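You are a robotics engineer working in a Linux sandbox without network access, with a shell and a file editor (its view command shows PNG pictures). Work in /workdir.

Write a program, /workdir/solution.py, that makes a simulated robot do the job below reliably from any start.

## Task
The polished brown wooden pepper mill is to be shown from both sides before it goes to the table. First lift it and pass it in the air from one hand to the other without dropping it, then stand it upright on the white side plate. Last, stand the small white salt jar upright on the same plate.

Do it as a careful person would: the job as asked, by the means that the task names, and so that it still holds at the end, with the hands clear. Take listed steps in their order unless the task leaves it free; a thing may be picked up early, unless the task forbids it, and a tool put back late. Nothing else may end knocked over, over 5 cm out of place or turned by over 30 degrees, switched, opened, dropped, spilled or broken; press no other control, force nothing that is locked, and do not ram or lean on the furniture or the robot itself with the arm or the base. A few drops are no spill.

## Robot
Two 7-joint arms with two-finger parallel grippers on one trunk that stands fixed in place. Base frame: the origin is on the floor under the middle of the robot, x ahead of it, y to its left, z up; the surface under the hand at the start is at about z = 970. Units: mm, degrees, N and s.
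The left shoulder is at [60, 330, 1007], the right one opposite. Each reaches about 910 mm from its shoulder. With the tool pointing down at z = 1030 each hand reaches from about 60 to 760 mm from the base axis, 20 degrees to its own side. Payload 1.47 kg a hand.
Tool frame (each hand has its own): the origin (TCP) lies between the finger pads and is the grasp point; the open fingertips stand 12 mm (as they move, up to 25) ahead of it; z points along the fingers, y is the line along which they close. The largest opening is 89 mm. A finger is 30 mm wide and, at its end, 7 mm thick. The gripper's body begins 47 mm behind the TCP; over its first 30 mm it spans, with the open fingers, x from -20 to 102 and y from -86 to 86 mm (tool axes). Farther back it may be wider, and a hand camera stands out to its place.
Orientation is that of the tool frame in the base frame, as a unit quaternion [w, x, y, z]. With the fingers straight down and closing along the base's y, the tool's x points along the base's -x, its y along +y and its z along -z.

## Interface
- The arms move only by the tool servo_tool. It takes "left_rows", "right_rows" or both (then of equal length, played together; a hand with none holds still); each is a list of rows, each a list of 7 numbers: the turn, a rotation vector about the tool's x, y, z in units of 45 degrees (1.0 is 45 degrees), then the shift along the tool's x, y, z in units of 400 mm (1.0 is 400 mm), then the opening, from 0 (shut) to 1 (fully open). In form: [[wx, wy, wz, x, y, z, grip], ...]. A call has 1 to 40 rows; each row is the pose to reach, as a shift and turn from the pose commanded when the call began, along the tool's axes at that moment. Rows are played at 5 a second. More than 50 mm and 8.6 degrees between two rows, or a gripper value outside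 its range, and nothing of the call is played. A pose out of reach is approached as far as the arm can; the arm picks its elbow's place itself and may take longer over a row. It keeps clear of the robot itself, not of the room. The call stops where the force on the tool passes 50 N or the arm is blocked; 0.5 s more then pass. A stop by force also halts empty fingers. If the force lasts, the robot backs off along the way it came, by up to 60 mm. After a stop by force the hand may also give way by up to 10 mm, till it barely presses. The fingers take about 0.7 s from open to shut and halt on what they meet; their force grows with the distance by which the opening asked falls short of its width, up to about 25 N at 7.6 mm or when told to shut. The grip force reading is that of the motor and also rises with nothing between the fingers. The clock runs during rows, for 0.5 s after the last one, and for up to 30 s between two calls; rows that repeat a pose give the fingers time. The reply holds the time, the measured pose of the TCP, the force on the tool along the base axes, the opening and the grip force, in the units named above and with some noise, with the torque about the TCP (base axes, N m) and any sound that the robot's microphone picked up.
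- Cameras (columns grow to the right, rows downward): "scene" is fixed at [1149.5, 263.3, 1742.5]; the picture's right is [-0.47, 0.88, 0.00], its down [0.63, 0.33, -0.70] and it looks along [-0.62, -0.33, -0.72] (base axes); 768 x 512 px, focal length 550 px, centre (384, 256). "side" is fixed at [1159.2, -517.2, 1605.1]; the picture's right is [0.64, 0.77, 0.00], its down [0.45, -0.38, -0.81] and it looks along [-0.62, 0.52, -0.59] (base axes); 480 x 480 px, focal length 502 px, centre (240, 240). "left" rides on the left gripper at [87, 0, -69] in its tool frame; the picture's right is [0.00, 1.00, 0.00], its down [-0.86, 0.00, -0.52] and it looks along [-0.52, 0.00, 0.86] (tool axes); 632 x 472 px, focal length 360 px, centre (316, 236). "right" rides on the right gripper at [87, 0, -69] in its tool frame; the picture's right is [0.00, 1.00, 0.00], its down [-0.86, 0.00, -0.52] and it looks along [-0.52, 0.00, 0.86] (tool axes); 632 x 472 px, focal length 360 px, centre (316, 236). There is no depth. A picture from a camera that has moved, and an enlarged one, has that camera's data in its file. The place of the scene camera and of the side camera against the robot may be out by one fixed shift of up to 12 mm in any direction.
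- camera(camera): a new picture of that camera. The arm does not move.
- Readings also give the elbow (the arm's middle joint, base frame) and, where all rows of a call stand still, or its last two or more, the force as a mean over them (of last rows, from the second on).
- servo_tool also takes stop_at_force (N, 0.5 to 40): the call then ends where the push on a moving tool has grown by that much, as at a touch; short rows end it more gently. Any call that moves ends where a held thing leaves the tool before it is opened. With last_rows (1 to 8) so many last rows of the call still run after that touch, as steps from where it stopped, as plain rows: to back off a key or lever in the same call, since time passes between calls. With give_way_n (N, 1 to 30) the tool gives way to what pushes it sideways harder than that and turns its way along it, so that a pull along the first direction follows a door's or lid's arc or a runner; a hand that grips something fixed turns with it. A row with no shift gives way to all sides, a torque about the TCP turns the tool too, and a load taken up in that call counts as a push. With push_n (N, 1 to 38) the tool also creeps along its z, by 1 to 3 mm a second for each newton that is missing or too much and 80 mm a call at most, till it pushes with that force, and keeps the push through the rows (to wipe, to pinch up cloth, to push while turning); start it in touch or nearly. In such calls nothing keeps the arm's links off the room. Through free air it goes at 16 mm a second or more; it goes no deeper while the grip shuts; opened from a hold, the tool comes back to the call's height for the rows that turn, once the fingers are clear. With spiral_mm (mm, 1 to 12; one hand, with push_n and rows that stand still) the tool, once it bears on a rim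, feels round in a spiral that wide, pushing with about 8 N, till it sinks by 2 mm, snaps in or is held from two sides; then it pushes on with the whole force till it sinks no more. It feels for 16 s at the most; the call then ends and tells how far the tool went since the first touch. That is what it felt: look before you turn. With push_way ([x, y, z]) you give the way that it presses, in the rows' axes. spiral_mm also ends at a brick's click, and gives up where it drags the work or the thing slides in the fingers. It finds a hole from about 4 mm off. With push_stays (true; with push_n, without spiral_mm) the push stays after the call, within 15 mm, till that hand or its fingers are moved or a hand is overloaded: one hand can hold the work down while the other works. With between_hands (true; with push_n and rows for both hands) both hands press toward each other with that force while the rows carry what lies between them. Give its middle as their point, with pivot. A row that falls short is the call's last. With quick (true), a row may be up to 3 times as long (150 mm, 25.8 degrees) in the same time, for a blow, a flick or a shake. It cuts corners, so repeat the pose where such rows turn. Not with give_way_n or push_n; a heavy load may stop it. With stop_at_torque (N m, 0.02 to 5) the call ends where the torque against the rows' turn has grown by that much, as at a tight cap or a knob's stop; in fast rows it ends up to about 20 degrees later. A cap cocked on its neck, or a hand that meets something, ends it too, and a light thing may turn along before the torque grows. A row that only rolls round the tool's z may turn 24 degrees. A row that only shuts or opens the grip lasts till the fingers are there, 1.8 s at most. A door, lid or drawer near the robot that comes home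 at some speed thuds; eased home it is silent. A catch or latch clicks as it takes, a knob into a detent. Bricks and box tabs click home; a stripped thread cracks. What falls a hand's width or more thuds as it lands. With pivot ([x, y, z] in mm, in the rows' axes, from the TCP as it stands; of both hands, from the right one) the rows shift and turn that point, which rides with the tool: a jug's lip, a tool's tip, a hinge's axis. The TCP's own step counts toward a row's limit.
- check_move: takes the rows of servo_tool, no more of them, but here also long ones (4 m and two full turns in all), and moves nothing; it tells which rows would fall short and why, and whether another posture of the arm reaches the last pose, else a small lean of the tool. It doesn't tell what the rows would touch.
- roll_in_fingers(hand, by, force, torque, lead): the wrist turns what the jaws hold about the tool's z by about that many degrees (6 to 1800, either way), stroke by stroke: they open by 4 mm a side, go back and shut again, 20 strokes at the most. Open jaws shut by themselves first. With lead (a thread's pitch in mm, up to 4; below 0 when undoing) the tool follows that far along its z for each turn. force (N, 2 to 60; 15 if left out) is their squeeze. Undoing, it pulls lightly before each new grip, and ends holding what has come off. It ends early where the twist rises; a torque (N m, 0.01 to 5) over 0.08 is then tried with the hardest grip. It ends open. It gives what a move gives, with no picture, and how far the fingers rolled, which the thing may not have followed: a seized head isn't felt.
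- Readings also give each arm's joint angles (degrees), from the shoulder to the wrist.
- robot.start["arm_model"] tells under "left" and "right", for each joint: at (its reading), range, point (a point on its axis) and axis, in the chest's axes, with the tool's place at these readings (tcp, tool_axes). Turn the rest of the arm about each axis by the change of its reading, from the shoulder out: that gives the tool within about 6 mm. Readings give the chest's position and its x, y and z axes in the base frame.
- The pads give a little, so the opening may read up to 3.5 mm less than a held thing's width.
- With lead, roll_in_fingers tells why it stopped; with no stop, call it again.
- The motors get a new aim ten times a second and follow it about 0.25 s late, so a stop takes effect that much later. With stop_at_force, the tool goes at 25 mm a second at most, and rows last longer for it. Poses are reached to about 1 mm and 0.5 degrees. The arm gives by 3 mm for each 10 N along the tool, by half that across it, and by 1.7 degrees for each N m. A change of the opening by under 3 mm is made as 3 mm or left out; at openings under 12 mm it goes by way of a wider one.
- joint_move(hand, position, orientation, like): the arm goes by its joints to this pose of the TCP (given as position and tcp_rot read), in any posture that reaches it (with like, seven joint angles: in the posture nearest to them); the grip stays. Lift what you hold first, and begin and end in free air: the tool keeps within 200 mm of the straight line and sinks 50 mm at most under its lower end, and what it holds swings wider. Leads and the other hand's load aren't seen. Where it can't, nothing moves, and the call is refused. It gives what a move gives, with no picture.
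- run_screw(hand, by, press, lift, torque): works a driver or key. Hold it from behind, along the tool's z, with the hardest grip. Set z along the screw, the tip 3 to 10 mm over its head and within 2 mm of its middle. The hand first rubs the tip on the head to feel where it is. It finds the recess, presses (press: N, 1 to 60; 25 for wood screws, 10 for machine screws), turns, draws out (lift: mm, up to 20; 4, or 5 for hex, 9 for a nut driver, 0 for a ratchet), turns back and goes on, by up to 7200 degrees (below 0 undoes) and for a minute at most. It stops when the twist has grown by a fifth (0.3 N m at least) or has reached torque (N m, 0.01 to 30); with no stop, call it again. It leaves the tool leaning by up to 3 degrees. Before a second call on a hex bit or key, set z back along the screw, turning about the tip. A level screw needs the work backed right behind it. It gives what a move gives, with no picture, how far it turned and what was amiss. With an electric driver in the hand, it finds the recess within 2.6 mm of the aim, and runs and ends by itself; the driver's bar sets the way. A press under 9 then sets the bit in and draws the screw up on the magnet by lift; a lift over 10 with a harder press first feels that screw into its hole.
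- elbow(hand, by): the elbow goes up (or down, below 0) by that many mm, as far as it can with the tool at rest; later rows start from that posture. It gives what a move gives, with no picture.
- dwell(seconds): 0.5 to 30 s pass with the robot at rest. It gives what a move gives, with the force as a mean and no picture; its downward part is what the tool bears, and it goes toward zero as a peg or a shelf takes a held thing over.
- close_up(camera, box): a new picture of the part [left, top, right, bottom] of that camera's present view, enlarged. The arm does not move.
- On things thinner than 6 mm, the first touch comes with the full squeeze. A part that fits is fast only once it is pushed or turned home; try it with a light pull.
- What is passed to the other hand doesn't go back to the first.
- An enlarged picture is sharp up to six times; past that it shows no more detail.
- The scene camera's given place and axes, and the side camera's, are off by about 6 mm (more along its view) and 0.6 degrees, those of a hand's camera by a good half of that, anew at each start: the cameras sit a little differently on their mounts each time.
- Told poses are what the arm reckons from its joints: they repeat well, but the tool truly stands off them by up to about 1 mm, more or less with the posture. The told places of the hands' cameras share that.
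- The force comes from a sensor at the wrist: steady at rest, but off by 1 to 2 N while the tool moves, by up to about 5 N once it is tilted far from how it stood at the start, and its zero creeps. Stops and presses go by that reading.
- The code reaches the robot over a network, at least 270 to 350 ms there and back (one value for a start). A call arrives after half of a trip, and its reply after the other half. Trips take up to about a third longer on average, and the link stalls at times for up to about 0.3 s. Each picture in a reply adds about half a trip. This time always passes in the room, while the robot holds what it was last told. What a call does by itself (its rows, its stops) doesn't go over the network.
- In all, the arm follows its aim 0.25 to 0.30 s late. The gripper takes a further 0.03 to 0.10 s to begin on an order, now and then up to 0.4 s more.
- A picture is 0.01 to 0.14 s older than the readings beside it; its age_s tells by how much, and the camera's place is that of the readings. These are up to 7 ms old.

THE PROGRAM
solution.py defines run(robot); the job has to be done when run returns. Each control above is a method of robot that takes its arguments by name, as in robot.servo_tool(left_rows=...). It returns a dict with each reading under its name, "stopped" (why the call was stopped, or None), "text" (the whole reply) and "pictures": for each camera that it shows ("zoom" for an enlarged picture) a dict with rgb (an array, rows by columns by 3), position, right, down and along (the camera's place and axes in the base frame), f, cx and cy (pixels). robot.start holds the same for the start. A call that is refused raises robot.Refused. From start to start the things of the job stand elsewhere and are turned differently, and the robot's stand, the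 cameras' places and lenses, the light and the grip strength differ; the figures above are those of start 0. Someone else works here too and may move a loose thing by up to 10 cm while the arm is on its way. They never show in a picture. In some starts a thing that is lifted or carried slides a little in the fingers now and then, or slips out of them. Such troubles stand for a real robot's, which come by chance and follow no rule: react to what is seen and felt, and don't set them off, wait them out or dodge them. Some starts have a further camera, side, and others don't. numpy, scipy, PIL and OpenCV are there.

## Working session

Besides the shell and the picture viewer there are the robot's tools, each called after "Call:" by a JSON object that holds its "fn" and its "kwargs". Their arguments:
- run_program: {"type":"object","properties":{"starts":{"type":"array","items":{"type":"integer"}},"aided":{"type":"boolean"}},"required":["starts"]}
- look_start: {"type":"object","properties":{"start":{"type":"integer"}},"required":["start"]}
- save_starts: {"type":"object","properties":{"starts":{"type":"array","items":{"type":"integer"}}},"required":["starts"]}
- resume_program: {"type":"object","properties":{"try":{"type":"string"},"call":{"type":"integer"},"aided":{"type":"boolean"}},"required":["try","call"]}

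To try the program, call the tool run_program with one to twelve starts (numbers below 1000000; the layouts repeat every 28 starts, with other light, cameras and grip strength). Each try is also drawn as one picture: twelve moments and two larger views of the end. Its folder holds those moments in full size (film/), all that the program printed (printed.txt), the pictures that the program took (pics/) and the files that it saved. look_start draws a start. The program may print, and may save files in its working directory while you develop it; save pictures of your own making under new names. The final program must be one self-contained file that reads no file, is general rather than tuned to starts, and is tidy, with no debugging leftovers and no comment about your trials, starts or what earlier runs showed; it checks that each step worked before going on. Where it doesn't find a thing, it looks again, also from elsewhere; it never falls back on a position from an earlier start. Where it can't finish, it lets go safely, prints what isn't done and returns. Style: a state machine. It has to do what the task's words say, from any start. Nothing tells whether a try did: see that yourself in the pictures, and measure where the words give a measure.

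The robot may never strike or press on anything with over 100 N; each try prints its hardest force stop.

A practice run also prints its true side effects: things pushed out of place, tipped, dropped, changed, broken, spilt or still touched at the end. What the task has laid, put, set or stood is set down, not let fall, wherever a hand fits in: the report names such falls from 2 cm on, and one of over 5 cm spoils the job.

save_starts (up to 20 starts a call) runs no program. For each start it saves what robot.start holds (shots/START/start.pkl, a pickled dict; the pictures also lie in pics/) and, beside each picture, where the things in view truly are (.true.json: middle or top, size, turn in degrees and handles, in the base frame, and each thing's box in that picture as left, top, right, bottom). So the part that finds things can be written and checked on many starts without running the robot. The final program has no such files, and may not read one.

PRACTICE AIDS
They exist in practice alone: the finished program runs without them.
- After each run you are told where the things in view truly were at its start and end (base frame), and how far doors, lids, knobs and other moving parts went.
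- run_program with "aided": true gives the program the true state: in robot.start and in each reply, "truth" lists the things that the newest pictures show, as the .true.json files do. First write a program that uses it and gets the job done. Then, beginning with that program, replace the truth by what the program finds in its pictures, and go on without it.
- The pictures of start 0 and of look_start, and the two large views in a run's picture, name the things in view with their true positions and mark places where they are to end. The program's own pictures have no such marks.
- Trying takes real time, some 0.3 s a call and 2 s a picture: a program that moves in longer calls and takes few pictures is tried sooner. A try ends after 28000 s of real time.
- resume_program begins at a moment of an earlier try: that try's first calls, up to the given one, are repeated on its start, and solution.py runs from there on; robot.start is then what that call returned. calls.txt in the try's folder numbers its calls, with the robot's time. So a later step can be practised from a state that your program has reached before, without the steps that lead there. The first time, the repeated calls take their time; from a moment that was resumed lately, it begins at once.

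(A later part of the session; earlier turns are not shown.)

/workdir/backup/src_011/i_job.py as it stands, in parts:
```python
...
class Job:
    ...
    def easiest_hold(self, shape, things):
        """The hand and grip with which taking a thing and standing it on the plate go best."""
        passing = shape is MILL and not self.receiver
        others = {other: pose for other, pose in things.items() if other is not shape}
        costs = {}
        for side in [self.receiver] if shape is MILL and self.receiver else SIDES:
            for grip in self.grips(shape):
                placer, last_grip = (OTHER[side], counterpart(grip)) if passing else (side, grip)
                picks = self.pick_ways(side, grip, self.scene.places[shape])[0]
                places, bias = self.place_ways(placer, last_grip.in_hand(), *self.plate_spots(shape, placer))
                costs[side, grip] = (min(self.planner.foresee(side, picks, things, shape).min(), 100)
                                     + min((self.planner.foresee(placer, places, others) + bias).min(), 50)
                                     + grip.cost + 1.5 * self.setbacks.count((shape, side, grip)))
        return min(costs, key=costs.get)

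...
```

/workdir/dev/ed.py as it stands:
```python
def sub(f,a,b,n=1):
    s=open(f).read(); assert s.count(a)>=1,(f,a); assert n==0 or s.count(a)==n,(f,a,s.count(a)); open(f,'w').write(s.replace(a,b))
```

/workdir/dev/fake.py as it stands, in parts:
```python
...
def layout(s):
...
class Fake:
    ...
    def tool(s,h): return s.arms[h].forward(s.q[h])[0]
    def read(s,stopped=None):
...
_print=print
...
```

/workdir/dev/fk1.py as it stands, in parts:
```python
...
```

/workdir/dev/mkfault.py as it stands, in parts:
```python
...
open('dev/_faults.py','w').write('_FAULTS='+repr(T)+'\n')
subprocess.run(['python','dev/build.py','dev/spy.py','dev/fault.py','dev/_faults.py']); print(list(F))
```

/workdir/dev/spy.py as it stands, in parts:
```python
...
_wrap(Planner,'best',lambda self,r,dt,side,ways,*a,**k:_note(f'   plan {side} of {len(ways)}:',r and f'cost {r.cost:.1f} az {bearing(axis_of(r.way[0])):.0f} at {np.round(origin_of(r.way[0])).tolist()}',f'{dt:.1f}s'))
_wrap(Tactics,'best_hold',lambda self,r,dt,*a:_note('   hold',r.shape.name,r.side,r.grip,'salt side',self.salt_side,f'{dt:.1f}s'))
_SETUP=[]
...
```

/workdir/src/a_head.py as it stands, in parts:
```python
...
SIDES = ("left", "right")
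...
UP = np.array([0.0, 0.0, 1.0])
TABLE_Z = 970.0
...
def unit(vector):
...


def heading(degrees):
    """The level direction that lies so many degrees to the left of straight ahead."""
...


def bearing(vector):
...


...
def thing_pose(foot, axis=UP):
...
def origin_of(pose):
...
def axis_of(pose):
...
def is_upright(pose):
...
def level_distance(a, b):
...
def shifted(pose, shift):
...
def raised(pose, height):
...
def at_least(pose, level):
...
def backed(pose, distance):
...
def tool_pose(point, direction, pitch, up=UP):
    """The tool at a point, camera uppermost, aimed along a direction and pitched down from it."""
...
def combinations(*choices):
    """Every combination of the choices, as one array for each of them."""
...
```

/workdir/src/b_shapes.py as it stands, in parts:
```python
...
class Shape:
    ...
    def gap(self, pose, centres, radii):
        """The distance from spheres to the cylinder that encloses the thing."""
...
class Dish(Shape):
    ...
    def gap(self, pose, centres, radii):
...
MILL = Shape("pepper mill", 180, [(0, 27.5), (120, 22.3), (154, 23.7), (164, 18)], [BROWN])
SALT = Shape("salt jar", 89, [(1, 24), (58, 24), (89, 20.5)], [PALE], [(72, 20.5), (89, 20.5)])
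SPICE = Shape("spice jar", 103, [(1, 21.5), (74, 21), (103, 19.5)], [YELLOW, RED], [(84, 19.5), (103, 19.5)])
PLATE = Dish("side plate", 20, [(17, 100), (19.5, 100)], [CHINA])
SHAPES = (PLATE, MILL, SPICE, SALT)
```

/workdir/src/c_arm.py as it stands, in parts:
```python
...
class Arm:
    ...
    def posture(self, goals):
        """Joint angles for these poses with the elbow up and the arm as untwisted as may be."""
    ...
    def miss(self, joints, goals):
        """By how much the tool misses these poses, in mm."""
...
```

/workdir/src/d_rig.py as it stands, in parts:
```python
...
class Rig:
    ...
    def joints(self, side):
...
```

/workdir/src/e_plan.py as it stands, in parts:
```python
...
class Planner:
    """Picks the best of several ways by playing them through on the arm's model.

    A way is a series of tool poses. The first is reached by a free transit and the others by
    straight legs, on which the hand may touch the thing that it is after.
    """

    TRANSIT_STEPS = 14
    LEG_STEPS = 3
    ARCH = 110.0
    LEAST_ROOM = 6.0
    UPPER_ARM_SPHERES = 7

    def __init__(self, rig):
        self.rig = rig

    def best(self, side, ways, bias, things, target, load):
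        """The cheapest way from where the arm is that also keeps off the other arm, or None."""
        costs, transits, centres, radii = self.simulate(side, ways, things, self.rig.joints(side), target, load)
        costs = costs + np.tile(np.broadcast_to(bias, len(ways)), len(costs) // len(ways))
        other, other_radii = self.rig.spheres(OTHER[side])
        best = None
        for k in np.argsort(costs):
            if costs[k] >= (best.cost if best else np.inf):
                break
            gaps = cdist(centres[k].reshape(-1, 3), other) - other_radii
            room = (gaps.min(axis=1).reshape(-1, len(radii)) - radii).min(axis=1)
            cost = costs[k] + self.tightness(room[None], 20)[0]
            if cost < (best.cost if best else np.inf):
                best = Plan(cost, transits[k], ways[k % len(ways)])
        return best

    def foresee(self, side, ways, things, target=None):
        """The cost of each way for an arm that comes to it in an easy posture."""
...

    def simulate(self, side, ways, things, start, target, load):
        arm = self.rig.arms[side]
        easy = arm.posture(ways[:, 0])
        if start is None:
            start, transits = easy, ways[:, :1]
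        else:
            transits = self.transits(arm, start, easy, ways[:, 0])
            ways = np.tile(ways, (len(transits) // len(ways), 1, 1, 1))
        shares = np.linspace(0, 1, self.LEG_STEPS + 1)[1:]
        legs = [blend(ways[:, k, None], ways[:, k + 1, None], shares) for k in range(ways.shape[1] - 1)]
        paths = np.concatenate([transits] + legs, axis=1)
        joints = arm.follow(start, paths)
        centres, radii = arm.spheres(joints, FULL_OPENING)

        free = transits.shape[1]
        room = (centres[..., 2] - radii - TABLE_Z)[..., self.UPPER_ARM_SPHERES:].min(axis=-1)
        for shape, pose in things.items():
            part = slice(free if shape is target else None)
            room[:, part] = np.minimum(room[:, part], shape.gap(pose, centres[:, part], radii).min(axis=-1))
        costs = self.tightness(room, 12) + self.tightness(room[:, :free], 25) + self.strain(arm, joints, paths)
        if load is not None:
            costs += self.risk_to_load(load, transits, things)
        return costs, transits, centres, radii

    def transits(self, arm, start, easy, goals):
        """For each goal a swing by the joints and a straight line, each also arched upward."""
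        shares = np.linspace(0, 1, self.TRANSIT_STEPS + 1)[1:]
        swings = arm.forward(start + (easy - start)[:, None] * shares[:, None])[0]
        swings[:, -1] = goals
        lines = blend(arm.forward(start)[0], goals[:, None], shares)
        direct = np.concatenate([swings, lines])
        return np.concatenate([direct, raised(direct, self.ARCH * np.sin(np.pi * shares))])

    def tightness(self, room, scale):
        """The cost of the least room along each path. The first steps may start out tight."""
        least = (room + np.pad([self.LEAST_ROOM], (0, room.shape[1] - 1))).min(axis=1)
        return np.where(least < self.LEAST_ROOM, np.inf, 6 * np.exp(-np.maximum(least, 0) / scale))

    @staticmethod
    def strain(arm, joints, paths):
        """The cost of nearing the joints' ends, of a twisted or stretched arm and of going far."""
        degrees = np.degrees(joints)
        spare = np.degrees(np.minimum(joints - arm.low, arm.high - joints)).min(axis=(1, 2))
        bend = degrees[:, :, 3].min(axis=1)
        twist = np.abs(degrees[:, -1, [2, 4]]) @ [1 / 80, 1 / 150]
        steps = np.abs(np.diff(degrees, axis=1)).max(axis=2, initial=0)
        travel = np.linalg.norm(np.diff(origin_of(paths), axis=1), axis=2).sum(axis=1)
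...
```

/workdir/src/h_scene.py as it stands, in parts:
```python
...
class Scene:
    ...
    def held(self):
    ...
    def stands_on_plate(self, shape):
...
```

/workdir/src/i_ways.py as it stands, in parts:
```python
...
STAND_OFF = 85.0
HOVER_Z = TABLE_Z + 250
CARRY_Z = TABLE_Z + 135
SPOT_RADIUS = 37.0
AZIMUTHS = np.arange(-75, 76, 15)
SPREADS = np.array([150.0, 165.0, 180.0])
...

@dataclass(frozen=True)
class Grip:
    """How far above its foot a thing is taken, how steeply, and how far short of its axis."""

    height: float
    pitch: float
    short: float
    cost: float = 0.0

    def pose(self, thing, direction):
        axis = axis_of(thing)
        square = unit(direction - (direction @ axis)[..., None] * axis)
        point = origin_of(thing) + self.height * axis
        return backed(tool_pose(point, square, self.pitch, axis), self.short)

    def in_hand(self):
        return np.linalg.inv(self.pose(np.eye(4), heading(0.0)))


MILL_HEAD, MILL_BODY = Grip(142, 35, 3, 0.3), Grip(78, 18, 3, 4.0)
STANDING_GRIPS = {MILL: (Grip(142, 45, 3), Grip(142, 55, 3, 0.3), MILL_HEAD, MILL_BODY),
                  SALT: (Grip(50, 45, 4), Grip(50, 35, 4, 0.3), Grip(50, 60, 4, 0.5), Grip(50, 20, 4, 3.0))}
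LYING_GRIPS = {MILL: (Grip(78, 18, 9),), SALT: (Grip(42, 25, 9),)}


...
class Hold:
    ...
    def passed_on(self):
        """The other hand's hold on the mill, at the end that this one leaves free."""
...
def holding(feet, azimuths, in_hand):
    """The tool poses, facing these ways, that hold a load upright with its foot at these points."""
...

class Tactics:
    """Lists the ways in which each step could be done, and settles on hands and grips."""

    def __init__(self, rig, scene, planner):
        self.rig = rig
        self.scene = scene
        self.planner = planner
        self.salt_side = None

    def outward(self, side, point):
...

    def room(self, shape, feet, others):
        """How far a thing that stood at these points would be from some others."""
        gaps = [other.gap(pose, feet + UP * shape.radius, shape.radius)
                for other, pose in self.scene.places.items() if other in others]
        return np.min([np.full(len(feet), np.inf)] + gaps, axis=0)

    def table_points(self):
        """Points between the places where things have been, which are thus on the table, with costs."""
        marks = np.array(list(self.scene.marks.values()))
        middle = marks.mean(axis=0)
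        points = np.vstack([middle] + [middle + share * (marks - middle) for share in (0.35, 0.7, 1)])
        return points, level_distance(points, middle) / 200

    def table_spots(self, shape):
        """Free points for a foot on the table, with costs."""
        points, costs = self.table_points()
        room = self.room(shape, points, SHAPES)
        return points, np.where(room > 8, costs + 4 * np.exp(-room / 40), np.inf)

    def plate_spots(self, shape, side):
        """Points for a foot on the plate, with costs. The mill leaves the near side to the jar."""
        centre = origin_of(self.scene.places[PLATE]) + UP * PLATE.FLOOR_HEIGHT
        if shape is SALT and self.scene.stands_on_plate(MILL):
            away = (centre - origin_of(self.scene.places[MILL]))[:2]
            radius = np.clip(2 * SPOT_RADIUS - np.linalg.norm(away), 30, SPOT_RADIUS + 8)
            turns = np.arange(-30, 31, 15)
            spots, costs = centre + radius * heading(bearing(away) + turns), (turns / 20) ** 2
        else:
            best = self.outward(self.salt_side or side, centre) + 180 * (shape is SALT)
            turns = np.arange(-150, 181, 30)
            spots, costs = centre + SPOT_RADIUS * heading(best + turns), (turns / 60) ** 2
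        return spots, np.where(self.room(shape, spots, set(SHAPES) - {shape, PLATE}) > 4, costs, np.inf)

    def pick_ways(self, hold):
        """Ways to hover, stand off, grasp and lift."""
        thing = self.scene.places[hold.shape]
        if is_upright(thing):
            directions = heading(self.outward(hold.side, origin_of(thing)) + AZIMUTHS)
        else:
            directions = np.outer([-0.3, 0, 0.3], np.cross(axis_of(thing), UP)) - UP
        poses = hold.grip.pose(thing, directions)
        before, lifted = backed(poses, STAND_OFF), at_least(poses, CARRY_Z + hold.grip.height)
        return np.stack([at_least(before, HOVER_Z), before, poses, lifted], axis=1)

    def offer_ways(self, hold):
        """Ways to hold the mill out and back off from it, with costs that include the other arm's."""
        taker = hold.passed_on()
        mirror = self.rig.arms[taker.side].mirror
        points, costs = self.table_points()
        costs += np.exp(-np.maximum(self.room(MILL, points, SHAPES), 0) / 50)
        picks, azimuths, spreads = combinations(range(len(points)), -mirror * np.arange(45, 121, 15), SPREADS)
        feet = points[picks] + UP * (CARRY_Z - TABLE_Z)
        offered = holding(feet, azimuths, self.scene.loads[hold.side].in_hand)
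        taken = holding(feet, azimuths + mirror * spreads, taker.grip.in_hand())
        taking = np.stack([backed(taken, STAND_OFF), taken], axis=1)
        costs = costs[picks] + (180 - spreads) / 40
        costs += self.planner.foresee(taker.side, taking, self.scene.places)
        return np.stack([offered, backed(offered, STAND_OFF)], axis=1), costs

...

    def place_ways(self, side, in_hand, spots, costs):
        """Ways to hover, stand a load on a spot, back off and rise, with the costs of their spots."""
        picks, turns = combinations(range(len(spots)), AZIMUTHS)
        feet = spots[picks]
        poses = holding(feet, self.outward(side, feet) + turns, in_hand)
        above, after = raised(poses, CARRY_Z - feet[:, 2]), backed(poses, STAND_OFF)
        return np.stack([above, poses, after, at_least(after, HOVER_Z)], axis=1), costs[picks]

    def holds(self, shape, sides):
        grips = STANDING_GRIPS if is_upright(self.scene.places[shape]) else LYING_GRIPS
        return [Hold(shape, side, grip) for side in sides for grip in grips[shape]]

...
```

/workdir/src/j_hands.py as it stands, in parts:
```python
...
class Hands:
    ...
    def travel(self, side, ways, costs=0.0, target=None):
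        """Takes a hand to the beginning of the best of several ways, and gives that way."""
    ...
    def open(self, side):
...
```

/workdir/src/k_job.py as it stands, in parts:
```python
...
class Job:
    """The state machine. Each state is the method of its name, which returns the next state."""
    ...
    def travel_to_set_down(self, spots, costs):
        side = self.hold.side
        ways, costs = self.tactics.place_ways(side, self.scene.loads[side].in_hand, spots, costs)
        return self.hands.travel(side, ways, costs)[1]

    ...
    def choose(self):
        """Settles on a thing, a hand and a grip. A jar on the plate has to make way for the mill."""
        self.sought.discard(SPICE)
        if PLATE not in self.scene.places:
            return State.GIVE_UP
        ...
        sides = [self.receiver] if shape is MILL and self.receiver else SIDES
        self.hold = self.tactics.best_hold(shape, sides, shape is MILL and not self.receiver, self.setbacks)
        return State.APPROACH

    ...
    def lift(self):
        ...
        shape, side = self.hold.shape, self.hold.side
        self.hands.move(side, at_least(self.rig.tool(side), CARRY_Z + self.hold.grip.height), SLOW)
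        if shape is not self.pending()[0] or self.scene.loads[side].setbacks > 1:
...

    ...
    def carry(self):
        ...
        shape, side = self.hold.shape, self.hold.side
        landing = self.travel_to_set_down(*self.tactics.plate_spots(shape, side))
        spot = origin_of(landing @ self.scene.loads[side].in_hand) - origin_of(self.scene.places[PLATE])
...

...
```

```bash
cd /workdir && python - <<'E'
import sys; sys.path.insert(0,'dev')
from ed import sub
sub('src/e_plan.py','''        """For each goal a swing by the joints and a straight line, each also arched upward."""''','''        """For each goal a swing by the joints and a straight line, each also bowed up and to both sides."""''')
sub('src/e_plan.py','''        return np.concatenate([direct, raised(direct, self.ARCH * np.sin(np.pi * shares))])
''','''        aside = unit(np.cross(origin_of(direct[:, -1:] - direct[:, :1]), UP))
        bow = self.BOW * np.sin(np.pi * shares)[:, None] ** 0.7
        return np.concatenate([direct] + [shifted(direct, bow * way) for way in (UP, aside, -aside)])
''')
sub('src/e_plan.py','ARCH = 110.0','BOW = 110.0')
sub('src/i_ways.py','''    """How far above its foot a thing is taken, how steeply, and how far short of its axis."""
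''','''    """How far above its foot a thing is taken, how steeply, and how far short of its axis.

    The hand's camera is on the side of the thing's top, unless the grip is flipped.
    """
''')
sub('src/i_ways.py','''    cost: float = 0.0

''','''    cost: float = 0.0
    flipped: bool = False

''')
sub('src/i_ways.py','''        return backed(tool_pose(point, square, self.pitch, axis), self.short)
''','''        pose = backed(tool_pose(point, square, self.pitch, axis), self.short)
        return pose * [-1, -1, 1, 1] if self.flipped else pose
''')
sub('src/i_ways.py','''LYING_GRIPS = {MILL: (Grip(78, 18, 9),), SALT: (Grip(42, 25, 9),)}
''','''LYING_GRIPS = {MILL: (Grip(78, 18, 9), Grip(78, -25, 9, 1.0), Grip(142, 35, 10, 0.5), Grip(142, 8, 9, 0.5),
                      Grip(142, -20, 9, 1.0), Grip(142, 20, 9, 1.0, True), Grip(142, 50, 12, 1.0, True)),
               SALT: (Grip(42, 25, 9), Grip(42, 40, 10), Grip(46, 8, 9, 1.0), Grip(46, 50, 12, 1.0, True))}
''')
sub('src/i_ways.py','''        if is_upright(thing):
            directions = heading(self.outward(hold.side, origin_of(thing)) + AZIMUTHS)
        else:
            directions = np.outer([-0.3, 0, 0.3], np.cross(axis_of(thing), UP)) - UP
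        poses = hold.grip.pose(thing, directions)
        before, lifted = backed(poses, STAND_OFF), at_least(poses, CARRY_Z + hold.grip.height)
        return np.stack([at_least(before, HOVER_Z), before, poses, lifted], axis=1)
''','''        if is_upright(thing):
            directions, hover = heading(self.outward(hold.side, origin_of(thing)) + AZIMUTHS), HOVER_Z
        else:
            directions, hover = np.outer([-0.2, 0, 0.2], np.cross(axis_of(thing), UP)) - UP, TABLE_Z
        poses = hold.grip.pose(thing, directions)
        before = backed(poses, STAND_OFF)
        return np.stack([at_least(before, hover), before, poses, lifted(poses, thing)], axis=1)
''')
sub('src/i_ways.py','''class Tactics:''','''def lifted(tool, thing):
    """The tool raised to where it can set off with a thing. A lying one rises as it is righted."""
    level = CARRY_Z if is_upright(thing) else TABLE_Z + 85
    return raised(tool, max(level - origin_of(thing)[2], 0))


class Tactics:''')
sub('src/k_job.py','at_least(self.rig.tool(side), CARRY_Z + self.hold.grip.height)','lifted(self.rig.tool(side), self.scene.held()[shape])')
s=open('src/i_ways.py').read()
a=s.index('    def plate_spots'); b=s.index('    def pick_ways')
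s=s[:a]+'''    def plate_spots(self, shape):
        """Free points for a foot on the plate, with costs."""
        centre = origin_of(self.scene.places[PLATE]) + UP * PLATE.FLOOR_HEIGHT
        if shape is SALT and self.scene.stands_on_plate(MILL):
            away = (centre - origin_of(self.scene.places[MILL]))[:2]
            radius = np.clip(2 * SPOT_RADIUS - np.linalg.norm(away), 30, SPOT_RADIUS + 8)
            turns = np.arange(-30, 31, 15)
            spots, costs = centre + radius * heading(bearing(away) + turns), (turns / 20) ** 2
        else:
            spots = centre + SPOT_RADIUS * heading(np.arange(0, 360, 30))
            costs = self.hindrance(spots, 2 * centre - spots) if shape is MILL else 0
        return spots, np.where(self.room(shape, spots, set(SHAPES) - {shape, PLATE}) > 4, costs, np.inf)

    def hindrance(self, mill_spots, jar_spots):
        """For each spot of the mill, the cost of then bringing the jar to the spot across from it."""
        if SALT not in self.scene.places:
            return 0
        things = {shape: pose for shape, pose in self.scene.places.items() if shape is not MILL}
        hold = self.best_hold(SALT, SIDES, things)
        del things[SALT]
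        return [self.placing(hold, jar[None], np.zeros(1), {**things, MILL: thing_pose(mill)})
                for mill, jar in zip(mill_spots, jar_spots)]

'''+s[b:]
a=s.index('    def holds(')
s=s[:a]+'''    def placing(self, hold, spots, costs, things):
        """The least cost of standing a load on one of these spots. What can't be done costs 50."""
        ways, costs = self.place_ways(hold.side, hold.grip.in_hand(), spots, costs)
        return (self.planner.foresee(hold.side, ways, things) + costs).min(initial=50)

    def best_hold(self, shape, sides, things, passing=False, setbacks=()):
        """The hand and grip with which taking a thing and standing it on the plate go best."""
        spots, costs = self.plate_spots(shape)
        others = {other: pose for other, pose in things.items() if other is not shape}

        def effort(hold):
            taking = self.planner.foresee(hold.side, self.pick_ways(hold), things, shape).min(initial=100)
            placing = self.placing(hold.passed_on() if passing else hold, spots, costs, others)
            return hold.grip.cost + taking + placing + 1.5 * setbacks.count(hold)

        grips = STANDING_GRIPS if is_upright(things[shape]) else LYING_GRIPS
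        return min((Hold(shape, side, grip) for side in sides for grip in grips[shape]), key=effort)
'''
s=s.replace("        self.salt_side = None\n","")
open('src/i_ways.py','w').write(s)
sub('src/k_job.py','''        self.hold = self.tactics.best_hold(shape, sides, shape is MILL and not self.receiver, self.setbacks)
''','''        passing = shape is MILL and not self.receiver
        self.hold = self.tactics.best_hold(shape, sides, self.scene.places, passing, self.setbacks)
''')
sub('src/k_job.py','self.tactics.plate_spots(shape, side)','self.tactics.plate_spots(shape)')
sub('dev/spy.py',"r.grip,'salt side',self.salt_side,","r.grip,")
E
(for n in 15 71 99; do python dev/fk1.py moved $n $((n+1)); done; python dev/fk1.py mill1 0 28) > /tmp/a.txt 2>&1 & (python dev/fk1.py salt 0 28 > /tmp/b.txt 2>&1); wait; cat /tmp/a.txt /tmp/b.txt
```

```text
moved {(True, False): 1} 8 s
moved {(True, False): 1} 6 s
moved {(True, False): 1} 6 s
22 False {'mid': [475.0, 65.0], 'az': -108} [] {'CARRY: the left arm finds no clear way': 6, 'CARRY: the right arm finds no clear way': 6}
mill1 {(True, False): 27, (False, False): 1} 250 s
5 False {'mid': [532.0, 85.0], 'az': -43} ['PUT_ASIDE:short'] {'CARRY: the right arm finds no clear way': 2, 'PUT_ASIDE: the right arm finds no clear way': 10}
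21 False {'mid': [621.0, 40.0], 'az': 38} ['PUT_ASIDE:short'] {'CARRY: the left arm finds no clear way': 2, 'PUT_ASIDE: the left arm finds no clear way': 10}
22 False {} [] {'CARRY: the left arm finds no clear way': 7, 'CARRY: the right arm finds no clear way': 6}
27 False {'mid': [741.0, 273.0], 'az': 38} [] {'APPROACH: the left arm finds no clear way': 11, 'APPROACH: the right arm finds no clear way': 1}
salt {(True, False): 24, (False, True): 2, (False, False): 2} 251 s
```

```bash
cd /workdir && python dev/fk1.py plain 22 23 v | cut -c1-220 | head -14; cat > /tmp/d.py <<'E'
exec(open('dev/fake.py').read())
import sys
np.set_printoptions(linewidth=200,precision=1,suppress=True)
T=layout(22)
FAKE=Fake(T); job=Job(FAKE)
c=origin_of(T[PLATE])+UP*6
_print(job.tactics.plate_spots(MILL)[1])
for side in SIDES:
  for g in STANDING_GRIPS[SALT]:
    row=[]
    for u in range(0,360,30):
        things={PLATE:T[PLATE],SPICE:T[SPICE],MILL:thing_pose(c+37*heading(u))}
        ways,_=job.tactics.place_ways(side,g.in_hand(),(c-37*heading(u))[None],np.zeros(1))
        row.append(job.tactics.planner.foresee(side,ways,things).min())
    _print(side,g.pitch,np.array(row))
for side in SIDES:
  for g in (MILL_BODY,MILL_HEAD):
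    row=[]
    for u in range(0,360,30):
        things={PLATE:T[PLATE],SPICE:T[SPICE],SALT:T[SALT]}
        ways,_=job.tactics.place_ways(side,g.in_hand(),(c+37*heading(u))[None],np.zeros(1))
        row.append(job.tactics.planner.foresee(side,ways,things).min())
    _print('mill',side,g.pitch,np.array(row))
E
python /tmp/d.py
```

```text
== SURVEY None {'left': [48, -14, -6, 70, -2, 124, -139], 'right': [42, -14, -1, 72, 0, 122, -139]}
== CHOOSE None {'left': [-7, -58, -11, 121, 36, 68, -45], 'right': [-2, -59, -12, 121, 31, 66, -42]}
== APPROACH ('pepper mill', 'right', Grip(height=142, pitch=45, short=3, cost=0.0, flipped=False)) {'left': [-7, -58, -11, 121, 36, 68, -45], 'right': [-2, -59, -12, 121, 31, 66, -42]}
== GRASP ('pepper mill', 'right', Grip(height=142, pitch=45, short=3, cost=0.0, flipped=False)) {'left': [-7, -58, -11, 121, 36, 68, -45], 'right': [22, 6, 21, 88, 17, 44, -27]}
== LIFT ('pepper mill', 'right', Grip(height=142, pitch=45, short=3, cost=0.0, flipped=False)) {'left': [-7, -58, -11, 121, 36, 68, -45], 'right': [27, 18, 21, 91, 13, 29, -26]}
== PRESENT ('pepper mill', 'right', Grip(height=142, pitch=45, short=3, cost=0.0, flipped=False)) {'left': [-7, -58, -11, 121, 36, 68, -45], 'right': [30, 21, 19, 64, 6, 52, -19]}
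== TAKE_OVER ('pepper mill', 'right', Grip(height=142, pitch=45, short=3, cost=0.0, flipped=False)) {'left': [-7, -58, -11, 121, 36, 68, -45], 'right': [18, 25, 24, 58, 19, 63, -41]}
== LET_GO ('pepper mill', 'right', Grip(height=142, pitch=45, short=3, cost=0.0, flipped=False)) {'left': [24, 10, -32, 95, 76, 94, -106], 'right': [18, 25, 24, 58, 19, 63, -41]}
== CARRY ('pepper mill', 'left', Grip(height=78, pitch=18, short=3, cost=4.0, flipped=False)) {'left': [24, 10, -32, 95, 76, 94, -106], 'right': [-13, -57, -9, 120, 40, 71, -48]}
== SET_DOWN ('pepper mill', 'left', Grip(height=78, pitch=18, short=3, cost=4.0, flipped=False)) {'left': [34, 42, -29, 55, 88, 47, -77], 'right': [-13, -57, -9, 120, 40, 71, -48]}
== SURVEY ('pepper mill', 'left', Grip(height=78, pitch=18, short=3, cost=4.0, flipped=False)) {'left': [35, 26, -29, 74, 84, 49, -83], 'right': [-13, -57, -9, 120, 40, 71, -48]}
== CHOOSE ('pepper mill', 'left', Grip(height=78, pitch=18, short=3, cost=4.0, flipped=False)) {'left': [18, -63, -16, 123, 12, 59, -27], 'right': [-13, -57, -9, 120, 40, 71, -48]}
== APPROACH ('salt jar', 'left', Grip(height=50, pitch=45, short=4, cost=0.0, flipped=False)) {'left': [18, -63, -16, 123, 12, 59, -27], 'right': [-13, -57, -9, 120, 40, 71, -48]}
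== GRASP ('salt jar', 'left', Grip(height=50, pitch=45, short=4, cost=0.0, flipped=False)) {'left': [19, -19, 13, 114, 8, 39, -5], 'right': [-13, -57, -9, 120, 40, 71, -48]}
[ 2.7  3.4 50.  50.  50.  50.  50.  50.  50.  50.  50.   4.8]
left 45 [inf inf inf inf inf inf inf inf inf inf inf inf]
left 35 [3.  inf inf inf inf inf inf inf inf inf 2.7 1.8]
left 60 [inf inf inf inf inf inf inf inf inf inf inf inf]
left 20 [2.8 inf inf inf inf inf inf inf inf 4.4 2.3 1.9]
right 45 [2.7 3.4 inf inf inf inf inf inf inf inf inf 4.8]
right 35 [3.4 inf 4.  5.7 inf inf inf inf inf inf inf 3.1]
right 60 [inf inf inf inf inf inf inf inf inf inf inf inf]
right 20 [3.4 inf inf 5.9 inf inf inf inf inf inf 5.1 2.3]
mill left 18 [inf 2.5 1.3 1.3 1.3 1.3 1.4 1.7 3.8 5.  inf inf]
mill left 35 [inf inf inf inf inf inf inf inf inf inf inf inf]
mill right 18 [4.3 inf 2.9 2.1 2.9 2.  2.2 3.5 4.5 3.3 2.9 2.8]
mill right 35 [inf inf inf inf inf 1.  0.7 0.7 0.9 2.2 inf inf]Traceback (most recent call last):
  File "/workdir/dev/fk1.py", line 15, in <module>
    if not ok or notes or tr: _print(n,ok,info,notes,dict(Counter(t[11:] for t in tr)),flush=True)
                              ~~~~~~^^^^^^^^^^^^^^^^^^^^^^^^^^^^^^^^^^^^^^^^^^^^^^^^^^^^^^^^^^^^^^
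BrokenPipeError: [Errno 32] Broken pipe
```

```bash
cd /workdir && cat > /tmp/d.py <<'E'
exec(open('dev/fake.py').read())
np.set_printoptions(linewidth=220,precision=1,suppress=True)
T=layout(22); FAKE=Fake(T); job=Job(FAKE); arm=job.rig.arms['left']; pl=job.tactics.planner
_print(arm.shoulder, arm.points.round(0).tolist(), origin_of(arm.tool))
D=np.arange(760,1001,20); _print('dist      ',D)
for g in [Grip(78,18,3),Grip(78,10,3),Grip(78,3,3),Grip(78,-5,3),Grip(50,45,4),Grip(50,35,4),Grip(50,20,4),Grip(50,10,4),Grip(50,4,4),Grip(142,35,3),Grip(142,15,3)]:
    feet=arm.shoulder*[1,1,0]+D[:,None]*heading(-20)+UP*976
    ways,_=job.tactics.place_ways('left',g.in_hand(),feet,np.zeros(len(D)))
    c=pl.foresee('left',ways,{}).reshape(len(D),-1)
    _print(g.height,g.pitch,'\t',c.min(1),' straight',c[:,5])
    for k in (0,1): 
        q=arm.posture(ways[5::11,k]); _print('     miss',k,arm.miss(q,ways[5::11,k]).round(0), np.degrees(q[:,3]).round(), np.degrees(q[:,5]).round())
E
python /tmp/d.py
```

```text
[  59.8  330.  1007.1] [[60.0, 330.0, 1007.0], [60.0, 330.0, 1007.0], [11.0, 383.0, 1291.0], [49.0, 349.0, 1304.0], [229.0, 193.0, 1562.0], [229.0, 193.0, 1562.0], [286.0, 143.0, 1465.0]] [ 286.4  143.  1314.8]
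dist       [ 760  780  800  820  840  860  880  900  920  940  960  980 1000]
78 18 	 [0.6 0.6 0.6 0.7 0.7 0.9 2.  inf inf inf inf inf inf]  straight [0.6 0.6 0.6 0.7 0.7 0.9 2.  inf inf inf inf inf inf]
     miss 0 [  0.   0.   0.   0.   0.   0.   0.  16.  36.  57.  76.  96. 115.] [93. 87. 81. 73. 65. 54. 36. 28. 25. 22. 21. 20. 19.] [-7. -5. -3.  0.  4.  8. 16. 19. 19. 20. 20. 20. 20.]
     miss 1 [ 0.  0.  0.  0.  0.  0.  0.  0. 17. 43. 61. 79. 97.] [102.  96.  90.  83.  76.  67.  57.  41.  10.  44.  41.  39.  36.] [-24. -22. -20. -17. -14. -10.  -5.   2.  16.  -0.   1.   2.   3.]
78 10 	 [1.2 1.3 1.4 1.6 1.7 2.4 2.8 inf inf inf inf inf inf]  straight [3.7 3.7 3.7 3.7 3.8 3.9 4.4 inf inf inf inf inf inf]
     miss 0 [  0.   0.   0.   0.   0.   0.   0.   8.  31.  49.  68.  87. 108.] [96. 90. 84. 77. 68. 59. 44. 23. 35. 32. 29. 27. 24.] [-20. -18. -16. -13. -10.  -6.   0.  10.   4.   5.   6.   7.   7.]
     miss 1 [  0.   0.   0.   0.   0.   0.   0.   0.  16.  40.  65.  87. 103.] [102.  96.  90.  83.  76.  67.  57.  41.  11.   6.   1.  45.  42.] [-37. -34. -32. -29. -25. -22. -17. -10.   4.   6.   9. -11. -10.]
78 3 	 [1.7 1.8 1.9 2.1 2.3 2.8 inf inf inf inf inf inf inf]  straight [inf inf inf inf inf inf inf inf inf inf inf inf inf]
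     miss 0 [  0.   0.   0.   0.   0.   0.   0.   8.  36.  53.  71.  90. 109.] [97. 91. 84. 77. 69. 59. 45. 20. 41. 38. 36. 33. 31.] [-31. -28. -26. -23. -20. -16. -10.   1.  -9.  -7.  -6.  -5.  -4.]
     miss 1 [  0.   0.   0.   0.   0.   0.   0.   0.  19.  40.  63.  87. 113.] [100.  95.  88.  81.  74.  65.  53.  32.  20.  15.  11.   7.   2.] [-47. -44. -41. -38. -34. -30. -25. -15.  -9.  -7.  -5.  -3.   0.]
78 -5 	 [inf inf inf inf inf inf inf inf inf inf inf inf inf]  straight [inf inf inf inf inf inf inf inf inf inf inf inf inf]
     miss 0 [  0.   0.   0.   0.   0.   0.   0.  18.  42.  69.  86. 103. 121.] [96. 89. 83. 75. 66. 56. 39. 11.  6.  1. 43. 40. 37.] [-42. -40. -37. -34. -30. -25. -18.  -5.  -3.   0. -20. -18. -17.]
     miss 1 [  0.   0.   0.   0.   0.   0.   0.  15.  32.  54.  74.  95. 117.] [97. 90. 84. 76. 68. 57. 42. 32. 26. 14. 19. 15. 12.] [-57. -54. -51. -47. -43. -38. -31. -25. -23. -17. -19. -17. -15.]
50 45 	 [0.7 0.8 1.  3.6 inf inf inf inf inf inf inf inf inf]  straight [0.7 0.8 1.  3.6 inf inf inf inf inf inf inf inf inf]
     miss 0 [  0.   0.   0.   0.  19.  38.  57.  76.  95. 115. 134. 153. 173.] [70. 62. 50. 27. 17. 16. 16. 15. 15. 14. 14. 14. 13.] [38. 41. 45. 55. 59. 58. 57. 57. 56. 55. 55. 54. 54.]
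     miss 1 [  0.   0.   0.   0.   0.   0.  17.  37.  57.  79. 106. 123. 141.] [88. 81. 74. 65. 54. 36. 29. 27. 26. 24. 23. 22. 21.] [18. 20. 23. 27. 31. 39. 42. 42. 41. 40. 37. 38. 39.]
50 35 	 [0.7 0.7 0.7 0.8 1.2 inf inf inf inf inf inf inf inf]  straight [0.7 0.7 0.7 0.8 1.2 inf inf inf inf inf inf inf inf]
     miss 0 [  0.   0.   0.   0.   0.   5.  24.  43.  63.  82. 102. 122. 141.] [84. 77. 69. 60. 48. 28. 20. 19. 18. 18. 17. 16. 16.] [19. 21. 24. 27. 32. 40. 43. 43. 42. 42. 41. 41. 41.]
     miss 1 [  0.   0.   0.   0.   0.   0.   0.  15.  32.  52.  72.  92. 113.] [96. 90. 84. 76. 68. 58. 43. 35. 32. 30. 29. 28. 26.] [ 0.  2.  5.  8. 11. 16. 22. 25. 26. 27. 27. 27. 27.]
50 20 	 [1.2 1.2 1.2 1.2 1.3 1.4 2.  inf inf inf inf inf inf]  straight [1.2 1.2 1.2 1.2 1.3 1.4 2.  inf inf inf inf inf inf]
     miss 0 [  0.   0.   0.   0.   0.   0.   0.  10.  30.  51.  84.  92. 111.] [95. 89. 83. 76. 67. 57. 43. 24. 28. 25.  1. 22. 21.] [-8. -6. -3. -1.  3.  7. 13. 21. 19. 19. 29. 19. 19.]
     miss 1 [ 0.  0.  0.  0.  0.  0.  0.  0. 12. 32. 61. 79. 97.] [103.  97.  91.  84.  77.  68.  58.  43.  27.  30.  43.  41.  38.] [-25. -22. -20. -17. -14. -10.  -6.   1.   8.   7.   0.   1.   3.]
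50 10 	 [3.1 3.2 3.3 3.5 3.6 3.9 inf inf inf inf inf inf inf]  straight [inf inf inf inf inf inf inf inf inf inf inf inf inf]
     miss 0 [  0.   0.   0.   0.   0.   0.   0.   2.  28.  46.  64.  82. 101.] [99. 93. 86. 80. 72. 62. 50. 23. 39. 37. 34. 31. 29.] [-24. -22. -19. -17. -14. -10.  -5.   8.  -0.   1.   2.   3.   4.]
     miss 1 [ 0.  0.  0.  0.  0.  0.  0.  0. 14. 35. 58. 83. 98.] [102.  97.  91.  84.  76.  68.  57.  42.  34.  12.   7.   3.  37.] [-40. -37. -35. -32. -28. -24. -20. -13.  -9.   1.   4.   6. -10.]
50 4 	 [inf inf inf inf inf inf inf inf inf inf inf inf inf]  straight [inf inf inf inf inf inf inf inf inf inf inf inf inf]
     miss 0 [  0.   0.   0.   0.   0.   0.   0.   2.  27.  51.  69.  87. 106.] [99. 93. 87. 80. 72. 62. 50. 25. 38. 42. 39. 37. 34.] [-33. -31. -28. -26. -22. -18. -13.  -2.  -8. -10.  -9.  -8.  -7.]
     miss 1 [  0.   0.   0.   0.   0.   0.   0.   0.  27.  38.  60.  82. 106.] [101.  95.  89.  82.  74.  65.  54.  34.   4.  19.  15.  11.   6.] [-48. -46. -43. -39. -36. -32. -26. -17.  -3. -10.  -8.  -6.  -3.]
142 35 	 [0.4 0.6 1.  inf inf inf inf inf inf inf inf inf inf]  straight [0.4 0.6 1.  inf inf inf inf inf inf inf inf inf inf]
     miss 0 [  0.   0.   0.  10.  27.  46.  64.  82. 101. 120. 138. 157. 176.] [66. 57. 44. 12. 13. 13. 12. 12. 12. 12. 11. 11. 11.] [35. 38. 43. 56. 55. 54. 53. 52. 51. 51. 50. 49. 49.]
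     miss 1 [  0.   0.   0.   0.   0.   0.  19.  33.  53.  72.  92. 112. 132.] [88. 82. 75. 66. 56. 41. 38. 22. 21. 20. 19. 19. 18.] [13. 15. 18. 21. 25. 32. 31. 38. 38. 37. 37. 37. 37.]
142 15 	 [0.4 0.4 0.4 0.5 0.7 1.4 inf inf inf inf inf inf inf]  straight [0.4 0.4 0.4 0.5 0.7 1.4 inf inf inf inf inf inf inf]
     miss 0 [  0.   0.   0.   0.   0.   0.  15.  32.  51.  71.  90. 109. 128.] [87. 81. 74. 65. 55. 39. 12. 19. 18. 18. 17. 17. 16.] [-2. -0.  2.  5.  9. 16. 28. 23. 23. 23. 22. 22. 22.]
     miss 1 [ 0.  0.  0.  0.  0.  0.  0.  0. 26. 43. 62. 80. 99.] [100.  94.  88.  81.  73.  64.  53.  31.  40.  37.  35.  32.  30.] [-21. -19. -16. -14. -11.  -7.  -2.   8.   3.   4.   5.   6.   7.]
```

```bash
cd /workdir && python - <<'E'
import sys; sys.path.insert(0,'dev')
from ed import sub
sub('src/e_plan.py','''    def simulate(self''','''    def foresee_beside(self, side, ways, things, shape, poses):
        """The same for each of several poses in which a further thing may come to stand."""
        costs, _, centres, radii = self.simulate(side, ways, things, None, None, None)
        rooms = (shape.gap(pose, centres, radii).min(axis=-1) for pose in poses)
        return np.array([costs + self.tightness(room, 12) for room in rooms])

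    def simulate(self''')
s=open('src/i_ways.py').read()
a=s.index('    def room('); b=s.index('    def pick_ways')
s=s[:a]+'''    def table_points(self):
        """Points between the places where things have been, which are thus on the table, with costs."""
        marks = np.array(list(self.scene.marks.values()))
        middle = marks.mean(axis=0)
        points = np.vstack([middle] + [middle + share * (marks - middle) for share in (0.35, 0.7, 1)])
        return points, level_distance(points, middle) / 200

    def table_spots(self, shape):
        """Points for a foot on the table, with costs."""
        points, costs = self.table_points()
        return points, costs + crowding(shape, points, self.scene.places, 40)

    def plate_spots(self, shape):
        """Points for a foot on the plate, with costs. Those of the mill allow for the jar to come."""
        centre = origin_of(self.scene.places[PLATE]) + UP * PLATE.FLOOR_HEIGHT
        radii, turns = combinations(SPOT_RADII[shape], np.arange(0, 360, 30))
        spots = centre + radii[:, None] * heading(turns)
        costs = (radii - radii[0]) / 4 + crowding(shape, spots, without(self.scene.places, shape, PLATE), 8)
        if shape is MILL and SALT in self.scene.places:
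            costs += self.hindrance(spots)
        return spots, costs

    def hindrance(self, spots):
        """For the mill on each of these spots, the cost of then bringing the jar to another of them."""
        things, mills = without(self.scene.places, MILL), thing_pose(spots)
        nearness = np.array([crowding(SALT, spots, {MILL: mill}, 8) for mill in mills])
        least = np.full(len(spots), HOPELESS)
        for hold in self.holds(SALT, SIDES):
            ways, picks = self.place_ways(hold.side, hold.grip.in_hand(), spots)
            placing = self.planner.foresee_beside(hold.side, ways, without(things, SALT), MILL, mills)
            least = np.minimum(least, self.taking(hold, things) + (placing + nearness[:, picks]).min(axis=1))
        return least

'''+s[b:]
a=s.index('    def place_ways(')
s=s[:a]+'''    def place_ways(self, side, in_hand, spots):
        """Ways to hover, stand a load on a spot, back off and rise, and the index of each one's spot."""
        picks, turns = combinations(range(len(spots)), AZIMUTHS)
        feet = spots[picks]
        poses = holding(feet, self.outward(side, feet) + turns, in_hand)
        above, after = raised(poses, CARRY_Z - feet[:, 2]), backed(poses, STAND_OFF)
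        return np.stack([above, poses, after, at_least(after, HOVER_Z)], axis=1), picks

    def holds(self, shape, sides):
        grips = STANDING_GRIPS if is_upright(self.scene.places[shape]) else LYING_GRIPS
        return [Hold(shape, side, grip) for side in sides for grip in grips[shape]]

    def taking(self, hold, things):
        return hold.grip.cost + self.planner.foresee(hold.side, self.pick_ways(hold), things, hold.shape).min()

    def best_hold(self, shape, sides, passing, setbacks):
        """The hand and grip with which taking a thing and standing it on the plate go best."""
        spots, costs = usable(*self.plate_spots(shape))

        def effort(hold):
            last = hold.passed_on() if passing else hold
            ways, picks = self.place_ways(last.side, last.grip.in_hand(), spots)
            placing = self.planner.foresee(last.side, ways, without(self.scene.places, shape)) + costs[picks]
            return self.taking(hold, self.scene.places) + placing.min(initial=2 * HOPELESS) + 1.5 * setbacks.count(hold)

        return min(self.holds(shape, sides), key=effort)
'''
s=s.replace('''        costs += np.exp(-np.maximum(self.room(MILL, points, SHAPES), 0) / 50)
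''','''        costs += np.minimum(crowding(MILL, points, self.scene.places, 50), 6) / 6
''')
s=s.replace('SPOT_RADIUS = 37.0\n','SPOT_RADII = {MILL: [37.0], SALT: [37.0, 45.0]}\nHOPELESS = 50.0\n')
s=s.replace('''class Tactics:''','''def without(things, *shapes):
    return {shape: pose for shape, pose in things.items() if shape not in shapes}


def crowding(shape, feet, things, scale):
    """The cost of standing a thing at these points, for its nearness to other things."""
    room = np.full(len(feet), np.inf)
    for other, pose in things.items():
        room = np.minimum(room, other.gap(pose, feet + UP * shape.radius, shape.radius))
    return Planner.tightness(room, scale)


class Tactics:''')
s=s.replace("spots, costs = usable(*self.plate_spots(shape))","spots, costs = self.plate_spots(shape)")
open('src/i_ways.py','w').write(s)
s=open('src/e_plan.py').read()
a=s.index('    def tightness'); b=s.index('    @staticmethod')
s=s[:a]+'''    def tightness(self, room, scale):
        """The cost of the least room along each path. The first step may start out tight."""
        return room_cost((room + np.pad([LEAST_ROOM], (0, room.shape[1] - 1))).min(axis=1), scale)

'''+s[b:]
s=s.replace("    LEAST_ROOM = 6.0\n","")
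s=s.replace('''@dataclass
class Plan:''','''LEAST_ROOM = 6.0


def room_cost(room, scale):
    """The cost of coming this near to something."""
    return np.where(room < LEAST_ROOM, np.inf, 6 * np.exp(-np.maximum(room, 0) / scale))


@dataclass
class Plan:''')
open('src/e_plan.py','w').write(s)
sub('src/i_ways.py','Planner.tightness(room, scale)','room_cost(room, scale)')
sub('src/k_job.py','self.scene.places, passing, self.setbacks','passing, self.setbacks')
sub('src/k_job.py','''        ways, costs = self.tactics.place_ways(side, self.scene.loads[side].in_hand, spots, costs)
        return self.hands.travel(side, ways, costs)[1]''','''        ways, picks = self.tactics.place_ways(side, self.scene.loads[side].in_hand, spots)
        return self.hands.travel(side, ways, costs[picks])[1]''')
sub('src/e_plan.py','''        costs, transits, centres, radii = self.simulate(side, ways, things, self.rig.joints(side), target, load)
        costs = costs + np.tile(np.broadcast_to(bias, len(ways)), len(costs) // len(ways))
''','''        hopes = self.foresee(side, ways, things, target) + bias
        shortlist = np.argsort(hopes)[:self.SHORTLIST]
        ways, bias = ways[shortlist], np.broadcast_to(bias, len(hopes))[shortlist]
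        costs, transits, centres, radii = self.simulate(side, ways, things, self.rig.joints(side), target, load)
        costs += np.tile(bias, len(costs) // len(ways))
''')
sub('src/e_plan.py','    BOW = 110.0\n','    BOW = 110.0\n    SHORTLIST = 60\n')
E
(python dev/fk1.py plain 0 28) > /tmp/a.txt 2>&1 & (python dev/fk1.py salt 0 28 > /tmp/b.txt 2>&1); wait; cat /tmp/a.txt /tmp/b.txt
```

```text
plain {(True, False): 28} 188 s
2 False {'mid': [553.0, -211.0], 'az': -73} [] {'CARRY: the right arm finds no clear way': 2, 'PUT_ASIDE: the right arm finds no clear way': 10}
14 False {'mid': [707.0, 108.0], 'az': 93} [] {'APPROACH: the left arm finds no clear way': 12}
21 False {'mid': [621.0, 40.0], 'az': 38} ['PUT_ASIDE:short'] {'CARRY: the left arm finds no clear way': 2, 'PUT_ASIDE: the left arm finds no clear way': 10}
22 False {'mid': [635.0, -87.0], 'az': -108} [] {'APPROACH: the left arm finds no clear way': 12}
26 False {'mid': [620.0, 239.0], 'az': -96} ['RECOVER:short'] {'APPROACH: the left arm finds no clear way': 12}
salt {(True, False): 23, (False, False): 3, (False, True): 2} 283 s
```

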